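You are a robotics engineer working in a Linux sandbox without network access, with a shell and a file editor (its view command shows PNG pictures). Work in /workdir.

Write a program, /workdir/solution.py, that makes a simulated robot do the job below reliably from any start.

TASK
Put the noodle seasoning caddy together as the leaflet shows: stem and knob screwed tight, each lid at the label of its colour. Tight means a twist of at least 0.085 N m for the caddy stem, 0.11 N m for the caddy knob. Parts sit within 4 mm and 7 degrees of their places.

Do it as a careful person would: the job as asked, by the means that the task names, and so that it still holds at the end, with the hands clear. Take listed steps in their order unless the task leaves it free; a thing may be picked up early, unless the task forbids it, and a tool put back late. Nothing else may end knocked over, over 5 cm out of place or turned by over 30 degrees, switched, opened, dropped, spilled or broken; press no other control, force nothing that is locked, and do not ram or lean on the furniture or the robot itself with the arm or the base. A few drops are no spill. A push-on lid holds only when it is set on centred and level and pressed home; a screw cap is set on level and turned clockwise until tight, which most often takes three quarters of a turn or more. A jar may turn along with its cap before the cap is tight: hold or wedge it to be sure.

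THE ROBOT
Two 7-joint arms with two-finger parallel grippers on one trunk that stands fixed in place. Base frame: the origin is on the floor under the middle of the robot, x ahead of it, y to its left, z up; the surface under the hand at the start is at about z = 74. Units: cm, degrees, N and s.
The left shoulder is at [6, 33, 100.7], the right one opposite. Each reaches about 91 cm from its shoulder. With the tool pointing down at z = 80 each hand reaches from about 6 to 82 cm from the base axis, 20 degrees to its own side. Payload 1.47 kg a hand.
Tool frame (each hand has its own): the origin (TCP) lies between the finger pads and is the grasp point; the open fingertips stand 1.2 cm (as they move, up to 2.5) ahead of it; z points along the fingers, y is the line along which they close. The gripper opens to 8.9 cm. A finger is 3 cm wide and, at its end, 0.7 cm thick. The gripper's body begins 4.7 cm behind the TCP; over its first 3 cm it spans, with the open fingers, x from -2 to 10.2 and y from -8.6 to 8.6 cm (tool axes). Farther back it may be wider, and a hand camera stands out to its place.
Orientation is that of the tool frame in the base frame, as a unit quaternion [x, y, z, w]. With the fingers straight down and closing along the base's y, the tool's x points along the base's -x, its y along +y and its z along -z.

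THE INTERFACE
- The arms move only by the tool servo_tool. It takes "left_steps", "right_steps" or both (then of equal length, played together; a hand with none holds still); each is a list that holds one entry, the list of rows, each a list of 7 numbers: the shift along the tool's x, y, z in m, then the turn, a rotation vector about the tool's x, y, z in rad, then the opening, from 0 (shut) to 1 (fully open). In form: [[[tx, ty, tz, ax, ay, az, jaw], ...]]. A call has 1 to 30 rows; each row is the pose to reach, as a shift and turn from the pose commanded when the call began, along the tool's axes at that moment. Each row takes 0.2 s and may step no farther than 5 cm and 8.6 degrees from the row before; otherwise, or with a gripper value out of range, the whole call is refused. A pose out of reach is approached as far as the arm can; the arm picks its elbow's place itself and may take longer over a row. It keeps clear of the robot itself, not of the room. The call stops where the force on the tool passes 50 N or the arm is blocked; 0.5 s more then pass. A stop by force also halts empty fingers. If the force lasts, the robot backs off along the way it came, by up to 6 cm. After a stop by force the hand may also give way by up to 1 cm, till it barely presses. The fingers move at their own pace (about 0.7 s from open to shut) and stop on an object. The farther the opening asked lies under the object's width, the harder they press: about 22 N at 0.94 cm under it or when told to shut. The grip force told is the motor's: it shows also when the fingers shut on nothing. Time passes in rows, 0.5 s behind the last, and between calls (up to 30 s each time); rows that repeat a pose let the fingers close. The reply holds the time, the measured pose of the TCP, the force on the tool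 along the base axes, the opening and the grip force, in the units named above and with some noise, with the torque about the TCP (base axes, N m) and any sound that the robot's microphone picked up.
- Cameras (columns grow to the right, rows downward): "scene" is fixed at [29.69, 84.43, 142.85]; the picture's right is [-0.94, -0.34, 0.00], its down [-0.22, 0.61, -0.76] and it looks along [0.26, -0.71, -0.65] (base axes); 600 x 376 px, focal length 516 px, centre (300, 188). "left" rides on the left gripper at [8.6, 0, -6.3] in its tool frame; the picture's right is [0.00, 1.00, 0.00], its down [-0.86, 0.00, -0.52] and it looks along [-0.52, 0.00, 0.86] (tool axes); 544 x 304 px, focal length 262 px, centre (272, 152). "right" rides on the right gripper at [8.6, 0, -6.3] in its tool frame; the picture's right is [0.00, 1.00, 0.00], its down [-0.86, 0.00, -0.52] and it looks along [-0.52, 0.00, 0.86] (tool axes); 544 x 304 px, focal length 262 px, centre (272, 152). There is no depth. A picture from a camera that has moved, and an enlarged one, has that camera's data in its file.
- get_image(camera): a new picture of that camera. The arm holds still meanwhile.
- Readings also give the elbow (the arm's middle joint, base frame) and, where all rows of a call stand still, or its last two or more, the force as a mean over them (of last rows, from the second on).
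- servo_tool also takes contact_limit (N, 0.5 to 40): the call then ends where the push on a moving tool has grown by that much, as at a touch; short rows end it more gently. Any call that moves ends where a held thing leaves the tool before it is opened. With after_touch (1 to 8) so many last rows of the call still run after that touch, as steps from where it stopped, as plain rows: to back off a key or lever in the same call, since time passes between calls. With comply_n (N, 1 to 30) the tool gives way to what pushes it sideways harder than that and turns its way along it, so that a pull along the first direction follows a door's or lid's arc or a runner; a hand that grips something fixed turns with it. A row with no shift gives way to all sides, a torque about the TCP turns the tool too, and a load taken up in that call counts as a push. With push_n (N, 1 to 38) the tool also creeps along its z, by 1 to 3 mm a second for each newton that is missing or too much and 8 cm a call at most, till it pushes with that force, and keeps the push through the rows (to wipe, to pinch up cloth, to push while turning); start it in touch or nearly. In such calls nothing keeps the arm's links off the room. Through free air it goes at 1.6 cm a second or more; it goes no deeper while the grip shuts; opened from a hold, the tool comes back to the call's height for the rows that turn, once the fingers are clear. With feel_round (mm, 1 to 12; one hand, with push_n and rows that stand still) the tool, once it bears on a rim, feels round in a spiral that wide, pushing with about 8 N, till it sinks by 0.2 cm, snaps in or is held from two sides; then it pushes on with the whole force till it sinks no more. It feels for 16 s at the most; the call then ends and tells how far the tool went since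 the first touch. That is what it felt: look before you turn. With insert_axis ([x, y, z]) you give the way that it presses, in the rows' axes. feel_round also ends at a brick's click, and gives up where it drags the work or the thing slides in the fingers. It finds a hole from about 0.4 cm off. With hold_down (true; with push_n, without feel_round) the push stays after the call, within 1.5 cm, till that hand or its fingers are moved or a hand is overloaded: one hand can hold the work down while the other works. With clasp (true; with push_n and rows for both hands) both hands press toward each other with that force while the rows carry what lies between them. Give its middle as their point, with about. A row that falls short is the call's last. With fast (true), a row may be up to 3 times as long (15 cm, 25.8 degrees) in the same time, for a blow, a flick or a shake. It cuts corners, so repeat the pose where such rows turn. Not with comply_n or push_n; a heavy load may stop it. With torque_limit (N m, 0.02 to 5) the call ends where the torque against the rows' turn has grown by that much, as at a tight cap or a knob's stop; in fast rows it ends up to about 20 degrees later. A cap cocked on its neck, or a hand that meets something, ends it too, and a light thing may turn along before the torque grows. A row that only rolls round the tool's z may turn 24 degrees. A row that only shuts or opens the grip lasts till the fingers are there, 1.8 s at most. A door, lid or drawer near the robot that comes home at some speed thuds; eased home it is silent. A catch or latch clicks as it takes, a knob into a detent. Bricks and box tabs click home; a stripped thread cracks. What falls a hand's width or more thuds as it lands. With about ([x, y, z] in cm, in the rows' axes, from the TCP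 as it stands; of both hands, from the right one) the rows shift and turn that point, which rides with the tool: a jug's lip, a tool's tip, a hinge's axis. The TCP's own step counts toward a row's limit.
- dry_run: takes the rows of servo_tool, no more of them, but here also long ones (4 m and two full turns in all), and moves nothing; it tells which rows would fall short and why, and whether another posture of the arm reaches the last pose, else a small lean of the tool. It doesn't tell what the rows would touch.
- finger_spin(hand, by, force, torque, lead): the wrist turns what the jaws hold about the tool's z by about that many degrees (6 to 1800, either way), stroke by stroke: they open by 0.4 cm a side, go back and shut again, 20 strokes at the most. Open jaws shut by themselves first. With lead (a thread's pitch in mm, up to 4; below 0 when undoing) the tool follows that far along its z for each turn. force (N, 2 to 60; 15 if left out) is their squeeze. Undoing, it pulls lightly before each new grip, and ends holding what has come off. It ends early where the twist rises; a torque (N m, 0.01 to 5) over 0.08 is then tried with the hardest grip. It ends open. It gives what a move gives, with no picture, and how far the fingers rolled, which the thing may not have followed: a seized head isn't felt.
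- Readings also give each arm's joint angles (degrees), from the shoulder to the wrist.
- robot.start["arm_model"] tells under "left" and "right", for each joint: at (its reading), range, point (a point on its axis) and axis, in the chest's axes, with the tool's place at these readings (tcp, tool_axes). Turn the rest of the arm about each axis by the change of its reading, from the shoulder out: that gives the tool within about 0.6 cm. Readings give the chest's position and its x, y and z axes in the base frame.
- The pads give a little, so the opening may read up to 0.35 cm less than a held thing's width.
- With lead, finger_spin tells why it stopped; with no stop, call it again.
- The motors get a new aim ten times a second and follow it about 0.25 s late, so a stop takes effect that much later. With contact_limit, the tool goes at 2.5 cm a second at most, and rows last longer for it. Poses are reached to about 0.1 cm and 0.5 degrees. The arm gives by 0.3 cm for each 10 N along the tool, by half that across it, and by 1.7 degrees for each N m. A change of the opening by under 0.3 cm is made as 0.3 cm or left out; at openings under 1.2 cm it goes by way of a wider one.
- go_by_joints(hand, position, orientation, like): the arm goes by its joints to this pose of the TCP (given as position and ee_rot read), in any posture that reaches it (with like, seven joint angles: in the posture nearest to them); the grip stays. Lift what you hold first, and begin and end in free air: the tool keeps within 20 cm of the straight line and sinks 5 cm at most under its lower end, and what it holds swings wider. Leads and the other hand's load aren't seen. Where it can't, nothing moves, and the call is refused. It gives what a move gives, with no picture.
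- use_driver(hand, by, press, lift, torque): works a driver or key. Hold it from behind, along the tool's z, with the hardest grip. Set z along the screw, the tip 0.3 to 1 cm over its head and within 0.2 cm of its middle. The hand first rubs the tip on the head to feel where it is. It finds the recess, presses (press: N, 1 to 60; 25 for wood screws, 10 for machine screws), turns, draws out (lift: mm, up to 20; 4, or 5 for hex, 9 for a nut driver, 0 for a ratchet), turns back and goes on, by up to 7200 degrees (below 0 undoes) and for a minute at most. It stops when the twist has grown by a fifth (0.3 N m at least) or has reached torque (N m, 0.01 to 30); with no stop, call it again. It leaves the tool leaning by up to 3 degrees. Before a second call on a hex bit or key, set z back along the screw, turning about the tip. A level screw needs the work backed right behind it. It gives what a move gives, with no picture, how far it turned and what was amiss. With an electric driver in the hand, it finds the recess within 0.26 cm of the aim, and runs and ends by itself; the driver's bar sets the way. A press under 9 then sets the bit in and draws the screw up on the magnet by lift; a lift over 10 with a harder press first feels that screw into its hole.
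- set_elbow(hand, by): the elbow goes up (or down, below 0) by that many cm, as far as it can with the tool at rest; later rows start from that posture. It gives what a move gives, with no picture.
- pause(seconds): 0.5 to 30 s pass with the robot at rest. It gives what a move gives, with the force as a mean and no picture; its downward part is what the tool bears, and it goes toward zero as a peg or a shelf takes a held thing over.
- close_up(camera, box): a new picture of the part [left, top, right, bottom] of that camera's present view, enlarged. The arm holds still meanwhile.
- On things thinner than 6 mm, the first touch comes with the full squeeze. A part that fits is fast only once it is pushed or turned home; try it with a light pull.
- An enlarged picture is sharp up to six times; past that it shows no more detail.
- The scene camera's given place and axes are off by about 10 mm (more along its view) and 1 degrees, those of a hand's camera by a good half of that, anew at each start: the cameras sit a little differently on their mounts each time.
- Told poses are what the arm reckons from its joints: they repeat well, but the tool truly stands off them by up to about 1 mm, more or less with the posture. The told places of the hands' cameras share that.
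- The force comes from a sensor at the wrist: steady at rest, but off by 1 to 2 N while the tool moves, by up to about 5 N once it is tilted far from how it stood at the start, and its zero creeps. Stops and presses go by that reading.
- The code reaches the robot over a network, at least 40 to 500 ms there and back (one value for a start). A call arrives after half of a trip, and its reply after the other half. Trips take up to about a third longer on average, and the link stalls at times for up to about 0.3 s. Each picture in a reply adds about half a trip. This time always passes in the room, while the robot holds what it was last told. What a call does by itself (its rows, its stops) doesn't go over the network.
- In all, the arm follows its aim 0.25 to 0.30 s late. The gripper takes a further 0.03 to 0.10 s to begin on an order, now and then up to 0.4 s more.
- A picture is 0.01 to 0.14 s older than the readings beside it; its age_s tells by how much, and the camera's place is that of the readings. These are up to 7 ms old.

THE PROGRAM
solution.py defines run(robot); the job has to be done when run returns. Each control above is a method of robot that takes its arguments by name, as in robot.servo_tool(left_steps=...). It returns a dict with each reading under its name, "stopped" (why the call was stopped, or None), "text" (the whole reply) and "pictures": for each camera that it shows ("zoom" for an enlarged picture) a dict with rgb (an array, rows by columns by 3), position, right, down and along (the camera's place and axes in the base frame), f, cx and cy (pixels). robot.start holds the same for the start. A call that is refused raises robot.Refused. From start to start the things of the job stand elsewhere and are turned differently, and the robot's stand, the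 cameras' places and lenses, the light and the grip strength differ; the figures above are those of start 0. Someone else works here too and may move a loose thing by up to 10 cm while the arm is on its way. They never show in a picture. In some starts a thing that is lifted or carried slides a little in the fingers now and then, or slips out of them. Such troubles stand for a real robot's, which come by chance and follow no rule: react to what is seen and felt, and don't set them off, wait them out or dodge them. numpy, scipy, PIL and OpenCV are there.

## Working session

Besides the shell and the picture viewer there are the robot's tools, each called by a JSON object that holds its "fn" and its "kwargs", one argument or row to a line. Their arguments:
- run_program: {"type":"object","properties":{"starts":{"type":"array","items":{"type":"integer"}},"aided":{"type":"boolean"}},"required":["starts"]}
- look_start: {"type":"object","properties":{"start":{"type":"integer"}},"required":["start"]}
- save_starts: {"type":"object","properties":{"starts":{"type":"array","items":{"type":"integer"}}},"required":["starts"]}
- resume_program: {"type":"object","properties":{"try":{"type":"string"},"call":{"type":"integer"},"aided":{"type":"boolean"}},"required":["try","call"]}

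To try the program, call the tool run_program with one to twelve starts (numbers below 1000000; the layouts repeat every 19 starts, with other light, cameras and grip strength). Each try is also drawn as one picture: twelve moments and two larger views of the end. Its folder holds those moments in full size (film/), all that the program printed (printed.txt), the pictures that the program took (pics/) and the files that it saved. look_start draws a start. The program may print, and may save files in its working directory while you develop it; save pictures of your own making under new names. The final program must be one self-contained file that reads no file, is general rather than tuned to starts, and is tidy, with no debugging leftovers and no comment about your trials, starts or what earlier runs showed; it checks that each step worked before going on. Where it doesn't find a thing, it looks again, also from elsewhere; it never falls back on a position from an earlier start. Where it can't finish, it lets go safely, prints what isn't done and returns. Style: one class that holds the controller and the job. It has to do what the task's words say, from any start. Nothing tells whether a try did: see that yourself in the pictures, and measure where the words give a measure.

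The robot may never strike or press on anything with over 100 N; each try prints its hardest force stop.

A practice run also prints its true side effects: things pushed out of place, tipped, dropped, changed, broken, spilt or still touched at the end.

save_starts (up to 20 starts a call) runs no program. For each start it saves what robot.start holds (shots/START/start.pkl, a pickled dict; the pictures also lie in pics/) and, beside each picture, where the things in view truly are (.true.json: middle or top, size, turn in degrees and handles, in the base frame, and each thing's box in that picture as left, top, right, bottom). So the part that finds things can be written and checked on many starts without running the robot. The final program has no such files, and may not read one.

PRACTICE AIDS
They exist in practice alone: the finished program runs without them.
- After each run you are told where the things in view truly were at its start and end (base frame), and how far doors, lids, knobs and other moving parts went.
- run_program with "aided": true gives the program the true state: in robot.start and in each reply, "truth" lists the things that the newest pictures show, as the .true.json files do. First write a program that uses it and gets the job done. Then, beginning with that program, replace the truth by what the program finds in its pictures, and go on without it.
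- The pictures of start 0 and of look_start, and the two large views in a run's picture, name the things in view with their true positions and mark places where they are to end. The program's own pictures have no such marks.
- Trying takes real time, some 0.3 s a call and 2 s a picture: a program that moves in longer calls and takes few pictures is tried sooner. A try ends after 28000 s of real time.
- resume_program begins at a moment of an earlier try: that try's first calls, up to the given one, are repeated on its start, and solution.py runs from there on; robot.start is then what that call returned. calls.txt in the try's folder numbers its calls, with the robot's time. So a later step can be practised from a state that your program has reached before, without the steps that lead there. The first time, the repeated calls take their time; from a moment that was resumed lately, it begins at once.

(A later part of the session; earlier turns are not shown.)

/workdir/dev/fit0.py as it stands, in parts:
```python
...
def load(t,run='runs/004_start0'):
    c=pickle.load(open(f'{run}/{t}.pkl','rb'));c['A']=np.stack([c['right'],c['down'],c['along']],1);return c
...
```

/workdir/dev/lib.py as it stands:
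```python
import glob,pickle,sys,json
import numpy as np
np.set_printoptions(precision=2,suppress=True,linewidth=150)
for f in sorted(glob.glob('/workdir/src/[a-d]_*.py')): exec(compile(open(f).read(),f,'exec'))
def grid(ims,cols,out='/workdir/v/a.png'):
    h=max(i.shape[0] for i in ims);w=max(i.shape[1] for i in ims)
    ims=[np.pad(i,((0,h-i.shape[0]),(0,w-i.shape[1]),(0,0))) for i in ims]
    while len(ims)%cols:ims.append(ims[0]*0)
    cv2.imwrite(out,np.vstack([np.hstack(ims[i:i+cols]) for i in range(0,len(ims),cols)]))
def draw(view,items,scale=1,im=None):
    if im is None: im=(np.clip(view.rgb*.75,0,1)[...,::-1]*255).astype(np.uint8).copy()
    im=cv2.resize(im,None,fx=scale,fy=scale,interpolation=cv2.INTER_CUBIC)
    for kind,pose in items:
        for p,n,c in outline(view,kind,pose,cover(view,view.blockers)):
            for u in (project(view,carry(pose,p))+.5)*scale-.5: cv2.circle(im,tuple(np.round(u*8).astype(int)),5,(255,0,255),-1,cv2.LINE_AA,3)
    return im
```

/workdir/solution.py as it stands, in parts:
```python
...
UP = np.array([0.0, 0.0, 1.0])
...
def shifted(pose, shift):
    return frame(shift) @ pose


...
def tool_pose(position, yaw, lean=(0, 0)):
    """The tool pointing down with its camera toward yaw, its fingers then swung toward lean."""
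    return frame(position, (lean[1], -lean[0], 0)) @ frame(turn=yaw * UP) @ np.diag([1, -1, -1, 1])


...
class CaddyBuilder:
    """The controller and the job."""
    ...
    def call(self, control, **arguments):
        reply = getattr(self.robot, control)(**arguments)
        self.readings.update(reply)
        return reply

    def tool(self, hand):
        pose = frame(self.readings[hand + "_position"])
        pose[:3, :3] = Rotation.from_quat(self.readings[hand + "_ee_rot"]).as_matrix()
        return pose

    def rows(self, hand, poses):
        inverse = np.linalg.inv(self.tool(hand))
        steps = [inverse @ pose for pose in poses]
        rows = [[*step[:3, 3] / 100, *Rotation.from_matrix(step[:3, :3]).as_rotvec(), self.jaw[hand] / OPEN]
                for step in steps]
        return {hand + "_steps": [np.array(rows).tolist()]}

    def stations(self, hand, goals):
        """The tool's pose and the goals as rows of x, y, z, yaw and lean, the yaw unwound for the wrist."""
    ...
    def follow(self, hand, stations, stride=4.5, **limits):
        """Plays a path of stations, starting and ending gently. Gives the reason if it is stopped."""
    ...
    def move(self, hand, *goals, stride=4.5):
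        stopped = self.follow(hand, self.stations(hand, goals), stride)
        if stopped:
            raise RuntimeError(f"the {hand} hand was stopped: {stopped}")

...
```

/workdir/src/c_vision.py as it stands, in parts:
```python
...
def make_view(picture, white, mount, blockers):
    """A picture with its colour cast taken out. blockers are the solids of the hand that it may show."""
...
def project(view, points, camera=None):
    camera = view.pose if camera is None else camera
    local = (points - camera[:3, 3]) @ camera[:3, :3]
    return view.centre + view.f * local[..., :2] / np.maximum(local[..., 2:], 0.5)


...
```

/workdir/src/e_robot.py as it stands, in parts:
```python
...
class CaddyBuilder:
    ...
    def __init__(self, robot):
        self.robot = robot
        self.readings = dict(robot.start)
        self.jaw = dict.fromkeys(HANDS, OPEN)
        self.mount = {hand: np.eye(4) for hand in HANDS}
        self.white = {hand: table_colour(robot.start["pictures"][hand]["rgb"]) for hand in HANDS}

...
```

{"fn": "run_program", "kwargs": {
  "starts": [1],
  "aided": true
}}

```text
start 1: the program crashed; ended at 5 s after 3 calls; force stops 0; side effects: none; picture: runs/008_start1/film.png
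truly, at the start (base frame, cm): caddy tray middle [57.3, 26.2, 75.5], turned -92.0 degrees; seasoning pot middle [56.6, 43.8, 77.4], turned -10.0 degrees; red pot lid middle [58.6, 0.5, 74.8], turned 142.0 degrees; stopper spoon middle [78.6, -2.9, 74.9], turned 20.0 degrees; seasoning pot middle [41.5, 28.3, 77.4], turned -124.0 degrees; yellow pot lid middle [41.1, 13.5, 74.8], turned -37.0 degrees; stopper spoon middle [66.4, 4.9, 74.9], turned 95.0 degrees; seasoning pot middle [47.3, 47.4, 77.4], turned 83.0 degrees; blue pot lid middle [44.7, 4.8, 74.8], turned -89.0 degrees; stopper spoon middle [77.8, -8.7, 74.9], turned 40.0 degrees; seasoning pot middle [65.0, 57.3, 77.4], turned 112.0 degrees; green pot lid middle [56.8, 8.9, 74.8], turned -93.0 degrees; stopper spoon middle [67.7, -21.0, 74.9], turned -175.0 degrees; caddy stem middle [66.1, 13.1, 80.3], turned -103.0 degrees; caddy knob middle [72.5, 38.8, 75.7], turned -85.0 degrees; spoon block middle [69.5, -5.5, 77.9], turned -90.0 degrees
truly, at the end (base frame, cm): caddy tray middle [57.3, 26.2, 75.5], turned -92.0 degrees; seasoning pot middle [56.6, 43.8, 77.4], turned -10.0 degrees; red pot lid middle [58.6, 0.5, 74.8], turned 142.0 degrees; stopper spoon middle [78.6, -2.9, 74.9], turned 20.0 degrees; seasoning pot middle [41.5, 28.3, 77.4], turned -124.0 degrees; yellow pot lid middle [41.1, 13.5, 74.8], turned -37.0 degrees; stopper spoon middle [66.4, 4.9, 74.9], turned 95.0 degrees; seasoning pot middle [47.3, 47.4, 77.4], turned 83.0 degrees; blue pot lid middle [44.7, 4.8, 74.8], turned -89.0 degrees; stopper spoon middle [77.8, -8.7, 74.9], turned 40.0 degrees; seasoning pot middle [65.0, 57.3, 77.4], turned 112.0 degrees; green pot lid middle [56.8, 8.9, 74.8], turned -93.0 degrees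; stopper spoon middle [67.7, -21.0, 74.9], turned -175.0 degrees; caddy stem middle [66.1, 13.1, 80.3], turned -103.0 degrees; caddy knob middle [72.5, 38.8, 75.7], turned -85.0 degrees; spoon block middle [69.5, -5.5, 77.9], turned -90.0 degrees
Traceback (most recent call last):
  File "solution.py", line 497, in run
    b.move(h,shifted(b.tool(h),(112-b.tool(h)[2,3])*UP));go(h,tool_pose((35,45*s,112),s*-60 if s>0 else 60))
                                                         ~~^^^^^^^^^^^^^^^^^^^^^^^^^^^^^^^^^^^^^^^^^^^^^^^^^
  File "solution.py", line 492, in go
    b.move(h,p);e=np.linalg.inv(p)@b.tool(h)
    ~~~~~~^^^^^
  File "solution.py", line 461, in move
    raise RuntimeError(f"the {hand} hand was stopped: {stopped}")
RuntimeError: the right hand was stopped: stopped in row 11 (right hand): the arm was blocked; the commanded pose is now the measured one
```

```bash
cd /workdir; cat runs/008_start1/calls.txt; ls runs/008_start1/film; python3 -c "
import pickle
d=pickle.load(open('shots/1/start.pkl','rb'));print(d['text']);print(d['arm_model']['right']['axis'][6],d['arm_model']['left']['axis'][6])
for s in range(19):
    d=pickle.load(open(f'shots/{s}/start.pkl','rb'));print(s,d['left_joint angles'],d['right_joint angles'],d['left_ee_rot'],d['right_ee_rot'])"
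```

```text
1 0.2 s close_up
2 2.0 s servo_tool
3 4.9 s servo_tool
00_0s.png
01_0s.png
02_0s.png
03_0s.png
04_0s.png
05_0s.png
06_5s.png
07_5s.png
08_5s.png
09_5s.png
10_5s.png
11_5s.png
clock: 0.0
left_position: [46.21, 23.66, 98.52]
left_ee_rot: [-0.001, 1.0, 0.002, -0.002]
left_ft_force: [0.0, 0.0, 0.0]
left_moment: [0.0, 0.0, 0.0]
left_opening: 8.88
left_grasp_force: 0.0
left_joint angles: [80.8, -24.6, -59.6, 125.0, -22.6, 69.8, -148.0]
left_elbow: [8.91, 43.4, 128.4]
right_position: [44.1, -13.99, 103.3]
right_ee_rot: [0.0, 1.0, 0.0, 0.0]
right_ft_force: [0.0, 0.0, 0.0]
right_moment: [0.0, 0.0, 0.0]
right_opening: 8.88
right_grasp_force: 0.1
right_joint angles: [83.4, -17.1, -50.3, 116.7, -13.5, 74.8, -142.0]
right_elbow: [9.41, -38.8, 129.69]
chest position: [-0.0, 0.0, 100.69]
chest axes: [[1.0, 0.0004, 0.0], [-0.0004, 1.0, 0.0], [0.0, 0.0, 1.0]]
[-0.0001, 0.0004, -1.0] [0.0027, -0.0032, 1.0]
0 [72.6, -27.9, -61.1, 117.5, -24.9, 78.1, -159.9] [50.1, -16.8, -11.9, 118.1, -3.6, 78.3, -140.9] [-0.001, 1.0, 0.002, 0.0] [-0.003, 1.0, -0.001, 0.001]
1 [80.8, -24.6, -59.6, 125.0, -22.6, 69.8, -148.0] [83.4, -17.1, -50.3, 116.7, -13.5, 74.8, -142.0] [-0.001, 1.0, 0.002, -0.002] [0.0, 1.0, 0.0, 0.0]
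2 [39.5, -13.3, -13.8, 122.8, -3.3, 70.2, -152.8] [83.5, -17.1, -49.4, 112.5, -13.2, 79.1, -142.2] [0.0, 1.0, 0.0, -0.001] [-0.001, 1.0, 0.0, 0.0]
3 [39.0, -17.7, -15.1, 123.0, -4.7, 74.2, -154.1] [73.6, -8.9, -54.5, 118.1, -7.8, 67.2, -157.6] [-0.001, 1.0, 0.0, 0.0] [0.0, 1.0, 0.0, 0.0]
4 [36.3, -25.1, -16.0, 124.0, -6.8, 80.4, -157.0] [54.6, -9.9, -25.1, 116.4, -4.5, 72.5, -148.9] [0.0, 1.0, 0.0, 0.0] [-0.001, 1.0, -0.001, 0.002]
5 [75.7, -38.6, -43.2, 123.3, -25.3, 87.3, -139.2] [27.4, -3.1, 4.1, 108.5, 0.2, 74.6, -148.6] [0.0, 1.0, 0.0, -0.001] [0.0, 1.0, 0.0, 0.0]
6 [-9.9, 18.1, 27.3, 93.1, -8.7, 70.8, -160.9] [93.0, -36.3, -52.1, 114.6, -27.9, 89.7, -132.8] [-0.001, 1.0, 0.0, 0.0] [0.0, 1.0, 0.0, 0.0]
7 [49.6, -13.3, -21.9, 117.7, -5.1, 74.8, -150.4] [56.8, -21.9, -18.9, 118.6, -7.0, 82.3, -139.8] [-0.001, 1.0, 0.0, 0.0] [0.0, 1.0, 0.0, 0.0]
8 [61.6, -29.8, -23.8, 121.8, -11.6, 86.0, -138.4] [86.6, -20.9, -51.8, 114.5, -16.5, 79.1, -140.0] [-0.001, 1.0, 0.0, 0.0] [0.001, 1.0, 0.001, 0.001]
9 [42.7, -15.9, -5.5, 114.6, -1.5, 81.3, -142.3] [75.6, -40.6, -42.6, 123.5, -26.2, 88.9, -138.9] [0.0, 1.0, 0.0, 0.0] [-0.001, 1.0, 0.0, 0.001]
10 [66.3, -35.2, -47.6, 120.6, -25.3, 85.3, -153.4] [83.3, -18.6, -51.4, 121.4, -15.3, 71.1, -141.5] [0.0, 1.0, 0.0, 0.0] [-0.001, 1.0, 0.0, 0.0]
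11 [37.8, -20.7, -15.1, 119.9, -5.4, 80.2, -155.5] [55.6, -10.2, -25.7, 113.2, -4.5, 76.0, -148.7] [0.0, 1.0, 0.0, 0.0] [0.0, 1.0, 0.0, 0.0]
12 [60.3, -30.9, -33.0, 119.8, -16.2, 87.0, -148.0] [30.2, -4.1, 0.1, 116.6, 0.0, 67.5, -149.7] [0.001, 1.0, -0.001, 0.0] [0.0, 1.0, 0.0, 0.0]
13 [39.3, -11.7, -13.5, 125.4, -3.0, 66.0, -152.6] [83.4, -17.3, -49.8, 114.5, -13.5, 77.2, -142.0] [-0.001, 1.0, 0.0, 0.0] [0.001, 1.0, 0.0, 0.001]
14 [15.5, 14.6, 20.1, 95.5, -5.2, 70.8, -143.4] [63.3, -36.1, -36.6, 127.0, -20.8, 83.9, -145.3] [0.001, 1.0, 0.0, 0.0] [-0.001, 1.0, -0.001, -0.001]
15 [39.0, -13.9, -14.1, 125.6, -3.6, 67.9, -153.4] [79.1, -33.6, -47.8, 126.4, -24.7, 78.8, -138.4] [0.0, 1.0, 0.0, 0.0] [0.0, 1.0, 0.0, 0.0]
16 [77.5, -21.1, -64.9, 121.2, -20.5, 69.3, -158.2] [83.0, -22.0, -50.0, 119.4, -17.3, 75.9, -140.7] [-0.001, 1.0, 0.001, 0.001] [-0.002, 1.0, 0.0, 0.0]
17 [-86.7, -21.5, 67.3, 119.3, 21.0, 70.7, 151.9] [46.0, -8.0, -16.7, 115.4, -2.5, 72.4, -149.8] [0.0, 1.0, 0.0, 0.0] [-0.001, 1.0, -0.001, 0.0]
18 [24.3, -0.7, 8.0, 114.6, 0.1, 66.2, -147.7] [63.2, -37.0, -35.9, 125.0, -20.7, 86.6, -145.4] [-0.001, 1.0, 0.0, 0.0] [0.0, 1.0, 0.0, 0.0]
```

View /workdir/runs/008_start1/film.png

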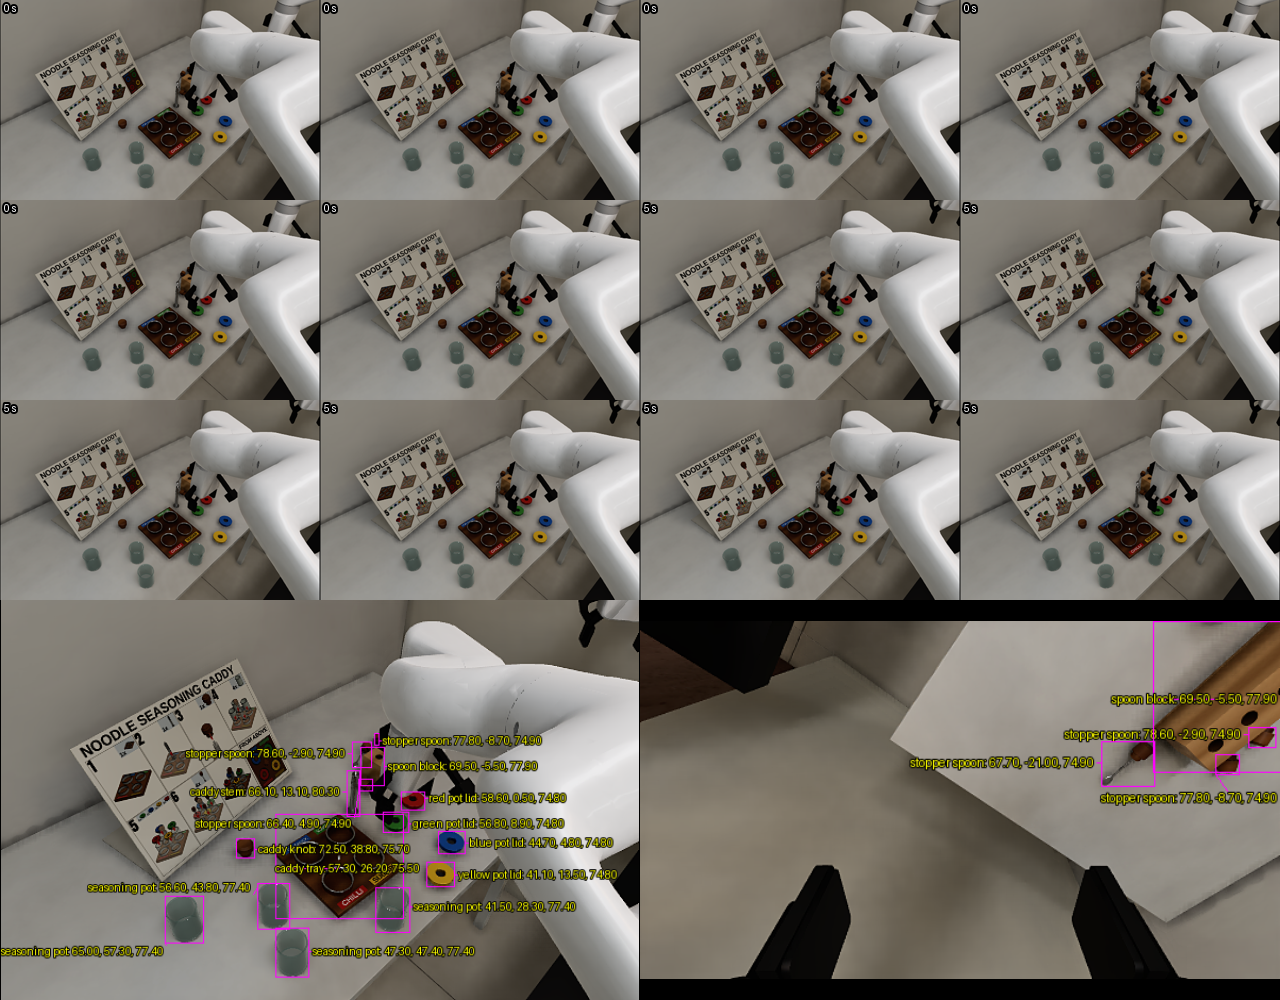

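```bash
cd /workdir; cat > dev/e6.py <<'E'
def run(robot):
    b=CaddyBuilder(robot);h='right'
    b.move(h,shifted(b.tool(h),(112-b.tool(h)[2,3])*UP));P0=b.tool(h)
    G=tool_pose((35,-45,112),60)
    print(b.call('dry_run',**b.rows(h,[G]))['text'])
    S=b.stations(h,[G]);print(S)
    print(b.follow(h,S));print([l for l in b.readings['text'].split('\n') if not l.startswith(('left','chest'))])
    S=b.stations(h,[G])
    for u in np.linspace(0,1,6)[1:]:
        r=S[0]+u*(S[1]-S[0]);t=b.readings['clock']
        print(b.follow(h,b.stations(h,[tool_pose(r[:3],r[3],r[4:])])),b.readings['right_joint angles'],b.readings['right_elbow'],b.readings['right_position'],b.readings['clock']-t)
E
cat src/[a-e]_*.py dev/e6.py > solution.py
```

```text
(no output)
```

{"fn": "run_program", "kwargs": {
  "starts": [1],
  "aided": true
}}

```text
start 1: the program ran to its end; ended at 14 s after 8 calls; force stops 0; side effects: none; picture: runs/009_start1/film.png
truly, at the start (base frame, cm): caddy tray middle [57.3, 26.2, 75.5], turned -92.0 degrees; seasoning pot middle [56.6, 43.8, 77.4], turned -10.0 degrees; red pot lid middle [58.6, 0.5, 74.8], turned 142.0 degrees; stopper spoon middle [78.6, -2.9, 74.9], turned 20.0 degrees; seasoning pot middle [41.5, 28.3, 77.4], turned -124.0 degrees; yellow pot lid middle [41.1, 13.5, 74.8], turned -37.0 degrees; stopper spoon middle [66.4, 4.9, 74.9], turned 95.0 degrees; seasoning pot middle [47.3, 47.4, 77.4], turned 83.0 degrees; blue pot lid middle [44.7, 4.8, 74.8], turned -89.0 degrees; stopper spoon middle [77.8, -8.7, 74.9], turned 40.0 degrees; seasoning pot middle [65.0, 57.3, 77.4], turned 112.0 degrees; green pot lid middle [56.8, 8.9, 74.8], turned -93.0 degrees; stopper spoon middle [67.7, -21.0, 74.9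], turned -175.0 degrees; caddy stem middle [66.1, 13.1, 80.3], turned -103.0 degrees; caddy knob middle [72.5, 38.8, 75.7], turned -85.0 degrees; spoon block middle [69.5, -5.5, 77.9], turned -90.0 degrees
truly, at the end (base frame, cm): caddy tray middle [57.3, 26.2, 75.5], turned -92.0 degrees; seasoning pot middle [56.6, 43.8, 77.4], turned -10.0 degrees; red pot lid middle [58.6, 0.5, 74.8], turned 142.0 degrees; stopper spoon middle [78.6, -2.9, 74.9], turned 20.0 degrees; seasoning pot middle [41.5, 28.3, 77.4], turned -124.0 degrees; yellow pot lid middle [41.1, 13.5, 74.8], turned -37.0 degrees; stopper spoon middle [66.4, 4.9, 74.9], turned 95.0 degrees; seasoning pot middle [47.3, 47.4, 77.4], turned 83.0 degrees; blue pot lid middle [44.7, 4.8, 74.8], turned -89.0 degrees; stopper spoon middle [77.8, -8.7, 74.9], turned 40.0 degrees; seasoning pot middle [65.0, 57.3, 77.4], turned 112.0 degrees; green pot lid middle [56.8, 8.9, 74.8], turned -93.0 degrees; stopper spoon middle [67.7, -21.0, 74.9], turned -175.0 degrees; caddy stem middle [66.1, 13.1, 80.3], turned -103.0 degrees; caddy knob middle [72.5, 38.8, 75.7], turned -85.0 degrees; spoon block middle [69.5, -5.5, 77.9], turned -90.0 degrees
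every row is in reach
[[ 44.05 -14.05 112.04 180.     0.     0.  ]
 [ 35.   -45.   112.    60.     0.     0.  ]]
stopped in row 11 (right hand): the arm was blocked; the commanded pose is now the measured one
['clock: 4.7', 'right_position: [40.07, -27.49, 111.97]', 'right_ee_rot: [0.446, 0.895, 0.0, 0.003]', 'right_ft_force: [-0.2, 0.2, 0.0]', 'right_moment: [-0.04, -0.04, 0.01]', 'right_opening: 8.88', 'right_grasp_force: 0.1', 'right_joint angles: [61.5, -33.8, -35.8, 115.1, -19.3, 92.9, -97.6]', 'right_elbow: [2.6, -45.7, 127.39]', "right joints allow a turn about the tool's z of: [300.0, -130.0]", 'the right forearm leant on something, up to 16 N', 'stops so far: 1', 'stopped in row 11 (right hand): the arm was blocked; the commanded pose is now the measured one']
stopped in row 3 (right hand): the arm was blocked; the commanded pose is now the measured one [55.4, -32.8, -32.5, 116.1, -17.7, 92.4, -96.6] [1.39, -44.6, 127.71] [39.72, -28.39, 111.79] 2.0999999999999996
None [45.6, -37.3, -31.4, 118.5, -18.5, 94.1, -82.0] [-2.01, -45.0, 126.7] [38.03, -34.47, 111.98] 1.7999999999999998
None [39.8, -38.9, -31.2, 119.2, -19.1, 94.8, -73.9] [-3.7, -44.63, 126.3] [37.03, -37.99, 112.02] 1.700000000000001
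None [34.3, -39.5, -31.6, 119.2, -19.8, 95.5, -66.5] [-5.01, -43.82, 126.2] [36.04, -41.51, 112.05] 1.5999999999999996
None [30.0, -40.2, -32.9, 119.1, -20.8, 95.9, -58.5] [-6.01, -43.19, 125.9] [34.94, -45.03, 111.96] 1.5999999999999996
```

```bash
cd /workdir; cat > dev/room.py <<'E'
import sys;sys.path.insert(0,'dev')
from lib import *
ims=[]
for s,c in((3,'scene'),(14,'scene'),(17,'scene'),(0,'scene')):
    p=pickle.load(open(f'shots/{s}/start.pkl','rb'))['pictures'][c];v=make_view(p,np.ones(3)*255,np.eye(4),[])
    im=cv2.resize((255*(p['rgb'][...,::-1]/255)**.7).astype(np.uint8),None,fx=1.5,fy=1.5)
    for z,col in((0,(0,0,255)),(74,(255,0,0))):
      for y in range(-80,-29,10):
        u=project(v,np.array([[x,y,z] for x in ((-60,110) if z==0 else (90,110))],float))*1.5
        cv2.line(im,tuple(u[0].astype(int)),tuple(u[1].astype(int)),col,1);w=project(v,np.array([30 if z==0 else 90,y,z],float))*1.5;cv2.putText(im,str(y),tuple(w.astype(int)),0,.4,col)
    ims.append(im)
grid(ims,2)
E
python3 dev/room.py
```

```text
(no output)
```

View /workdir/v/a.png

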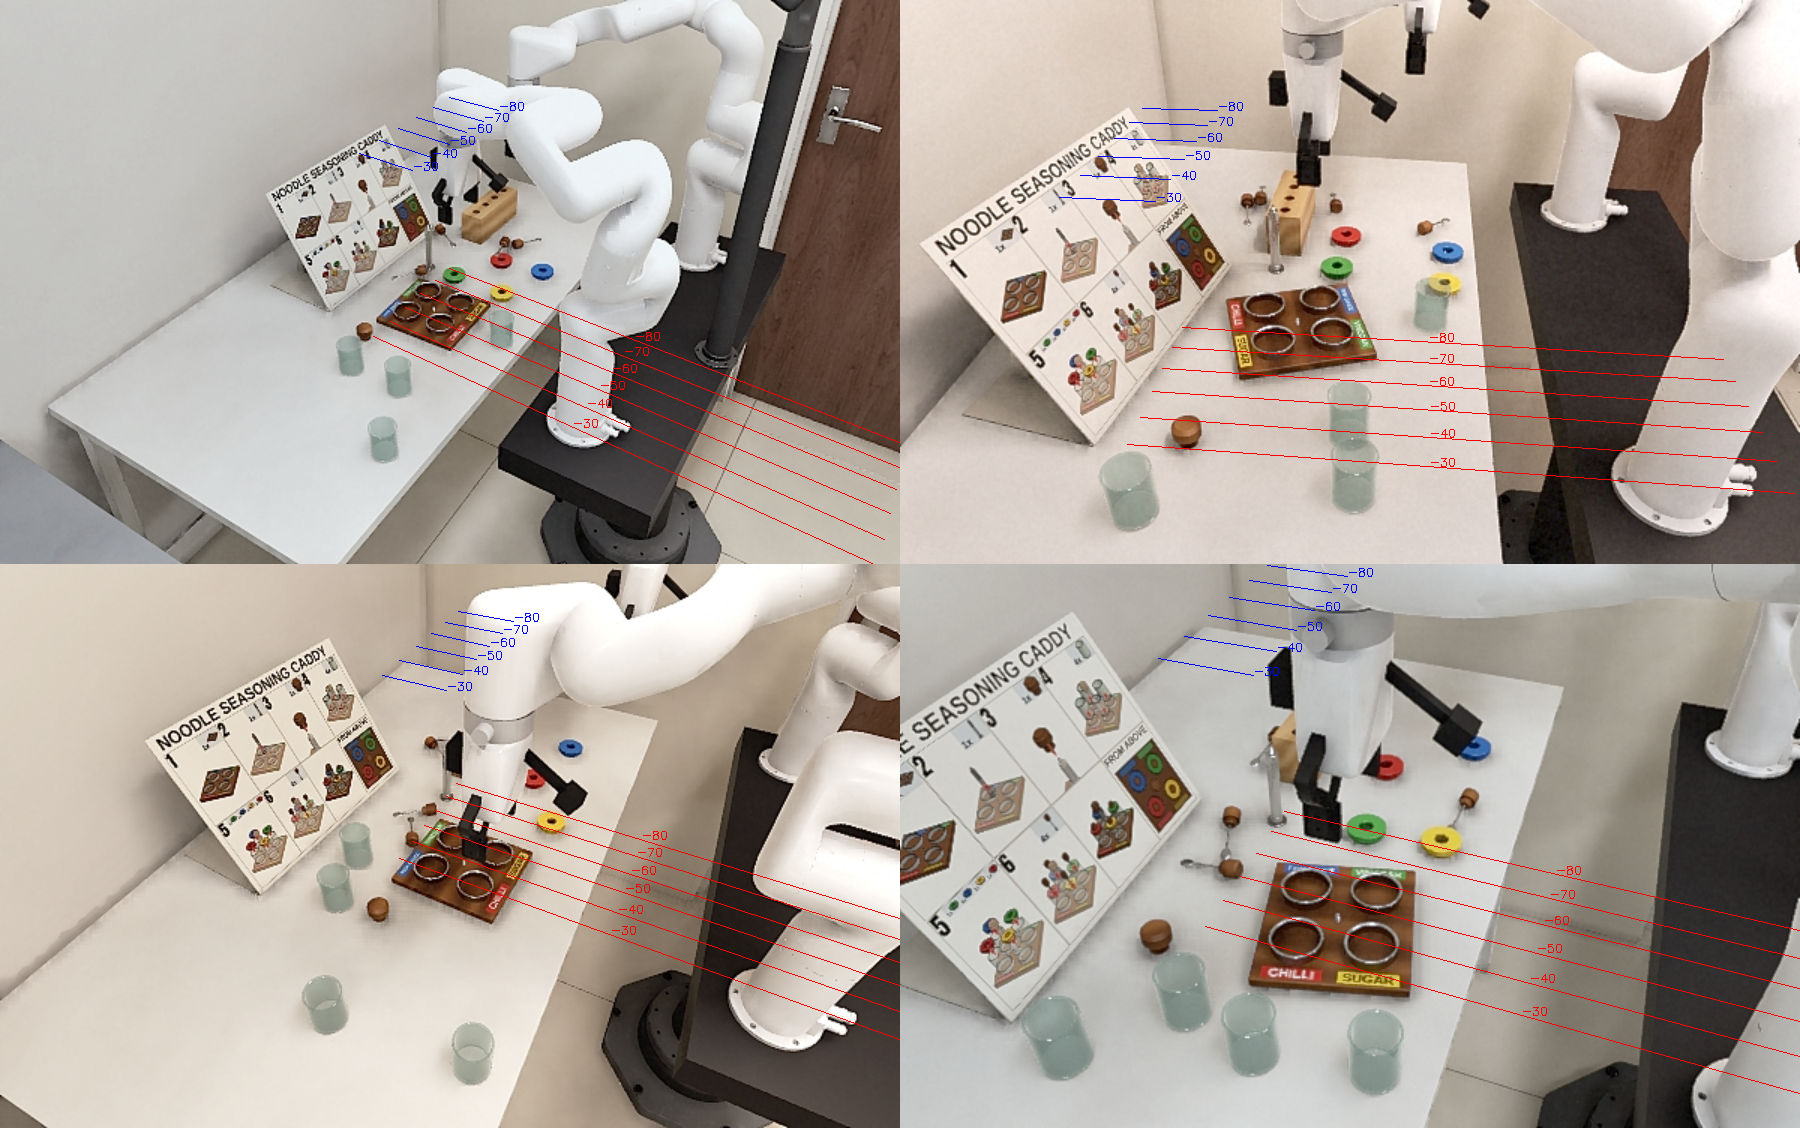

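```bash
cd /workdir; ls; ls src dev runs; wc -l src/*; cat src/a_geom.py src/b_shapes.py
```

```text
dev
lay.py
mont.py
pics
runs
shots
solution.py
src
start0
v
dev:
base.py
e1.py
e2.py
e3.py
e4.py
e5.py
e6.py
fit0.py
gv.py
lib.py
m0.npy
m1.npy
ov.py
pm.py
prof.py
room.py
t1.py

runs:
002_start0
003_start0
004_start0
005_start0
006_start0
007_start0
008_start1
009_start1

src:
a_geom.py
b_shapes.py
c_vision.py
d_hand.py
e_robot.py
   83 src/a_geom.py
   49 src/b_shapes.py
  189 src/c_vision.py
   76 src/d_hand.py
   86 src/e_robot.py
  483 total
"""Puts the noodle seasoning caddy together: stem, knob, pots, lids, spoons.

Every part is found by matching its known shape to the hand cameras' pictures. Grasps are
chosen with a model of the hand, so that it keeps clear of everything else on the table.
Lengths are in cm, angles in degrees, forces in N and torques in N m.
"""
from types import SimpleNamespace

import cv2
import numpy as np
from scipy.optimize import least_squares
from scipy.spatial.transform import Rotation

UP = np.array([0.0, 0.0, 1.0])
TABLE = 74.0


# ---------------------------------------------------------------- geometry

def unit(vector):
    return vector / np.maximum(np.linalg.norm(vector, axis=-1, keepdims=True), 1e-9)


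def heading(angle):
    return np.array([np.cos(np.radians(angle)), np.sin(np.radians(angle)), 0.0])


def bearing(vector):
    return np.degrees(np.arctan2(vector[1], vector[0]))


def wrap(angle):
    return (angle + 180) % 360 - 180


def gap(a, b):
    """Distance between two points as seen from above."""
    return np.hypot(a[0] - b[0], a[1] - b[1])


def frame(position=(0, 0, 0), turn=(0, 0, 0)):
    """A pose as a 4 x 4 matrix, from a position and a rotation vector."""
    pose = np.eye(4)
    pose[:3, :3] = cv2.Rodrigues(np.radians(np.asarray(turn, float)))[0]
    pose[:3, 3] = position
    return pose


def carry(pose, points):
    return np.asarray(points, float) @ pose[:3, :3].T + pose[:3, 3]


def shifted(pose, shift):
    return frame(shift) @ pose


def angle_between(a, b):
    return np.degrees(np.arccos(np.clip(unit(a) @ unit(b), -1, 1)))


def tool_pose(position, yaw, lean=(0, 0)):
    """The tool pointing down with its camera toward yaw, its fingers then swung toward lean."""
    return frame(position, (lean[1], -lean[0], 0)) @ frame(turn=yaw * UP) @ np.diag([1, -1, -1, 1])


def yaw_and_lean(pose):
    lean = unit(pose[:2, 2]) * angle_between(pose[:3, 2], -UP)
    return bearing((frame(turn=(-lean[1], lean[0], 0)) @ pose)[:3, 0]), lean


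def circle(radius, z, count=32):
    angles = np.linspace(0, 2 * np.pi, count, endpoint=False)
    return np.column_stack([radius * np.cos(angles), radius * np.sin(angles), np.full(count, z)])


def lathe(*profile):
    """The corners of a convex turned piece, from (radius, z) pairs."""
    return np.vstack([circle(radius, z) for radius, z in profile])


def lattice(xs, ys, zs):
    return np.array([[x, y, z] for x in xs for y in ys for z in zs], float)

# ---------------------------------------------------------------- the parts

PAINTS = ("red", "yellow", "green", "blue")
TRAY_TOP, RING_TOP, STUD_TOP = 1.6, 3.0, 2.6
STEM_SHOULDER, POT_HEIGHT, LID_PLUG, LID_HEIGHT = 11.5, 6.8, 0.7, 1.6
SPOON_LENGTH, SPOON_SLOPE = 6.9, 9.0
RINGS = lattice((-4.3, 4.3), (-4.3, 4.3), [TRAY_TOP])
LABELS = lattice((-4.3, 4.3), (-8.5, 8.5), [TRAY_TOP])
LEAFLET_SLOPE = 50.0


def shape(solids, marks=()):
    """Convex solids and flat outlines with their colours. An outline has its colour on its left."""
    return SimpleNamespace(solids=solids, marks=marks)


def lid_shape(paint):
    return shape([(paint, lathe((2.15, 0), (2.35, 0.2), (2.35, LID_PLUG))),
                  (paint, lathe((2.75, LID_PLUG), (2.75, 1.5), (2.65, LID_HEIGHT)))],
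                 [("hole", circle(0.93, 1.45))])


SHAPES = {
    "tray": shape([("wood", lattice((-8.9, 8.9), (-9.7, 9.7), (0.1, TRAY_TOP - 0.1)))],
                  [("shine", circle(3.1, RING_TOP - TRAY_TOP) + ring) for ring in RINGS]
                  + [("shine", circle(2.82, RING_TOP - TRAY_TOP - 0.15)[::-1] + ring) for ring in RINGS]),
    "block": shape([("wood", lattice((-9, 9), (-3, 3), (0, 7.8)))]),
    "stem": shape([("metal", lathe((1.4, 0), (1.4, 0.35))),
                   ("metal", lathe((0.8, 0.35), (0.8, STEM_SHOULDER))),
                   ("metal", lathe((0.28, STEM_SHOULDER), (0.28, 12.4)))]),
    "knob": shape([("wood", lathe((1.2, 0), (1.2, 1.0))),
                   ("wood", lathe((1.2, 1.0), (1.8, 1.5), (1.8, 2.9), (1.3, 3.4)))]),
    "pot": shape([("glass", lathe((2.7, 0), (2.7, POT_HEIGHT)))],
                 [("glass", circle(2.45, POT_HEIGHT)[::-1])]),
    "spoon": shape([("wood", lathe((1.25, 0), (1.25, 1.7), (0.95, 2.0))),
                    ("wood", lathe((0.6, -0.8), (0.85, -0.55), (0.85, 0))),
                    ("metal", lathe((0.16, -5.1), (0.16, -0.8))),
                    ("metal", lathe((0.05, -SPOON_LENGTH), (0.45, -6.6), (0.65, -5.9), (0.45, -5.2)))]),
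    **{paint: lid_shape(paint) for paint in PAINTS},
}


def resting_pose(kind, x, y, yaw):
    """How a thing rests on the table. A spoon lies with its bowl toward yaw."""
    if kind == "spoon":
        return frame((x, y, TABLE + 1.24), yaw * UP) @ frame(turn=(0, SPOON_SLOPE - 90, 0))
    return frame((x, y, TABLE), yaw * UP)
```

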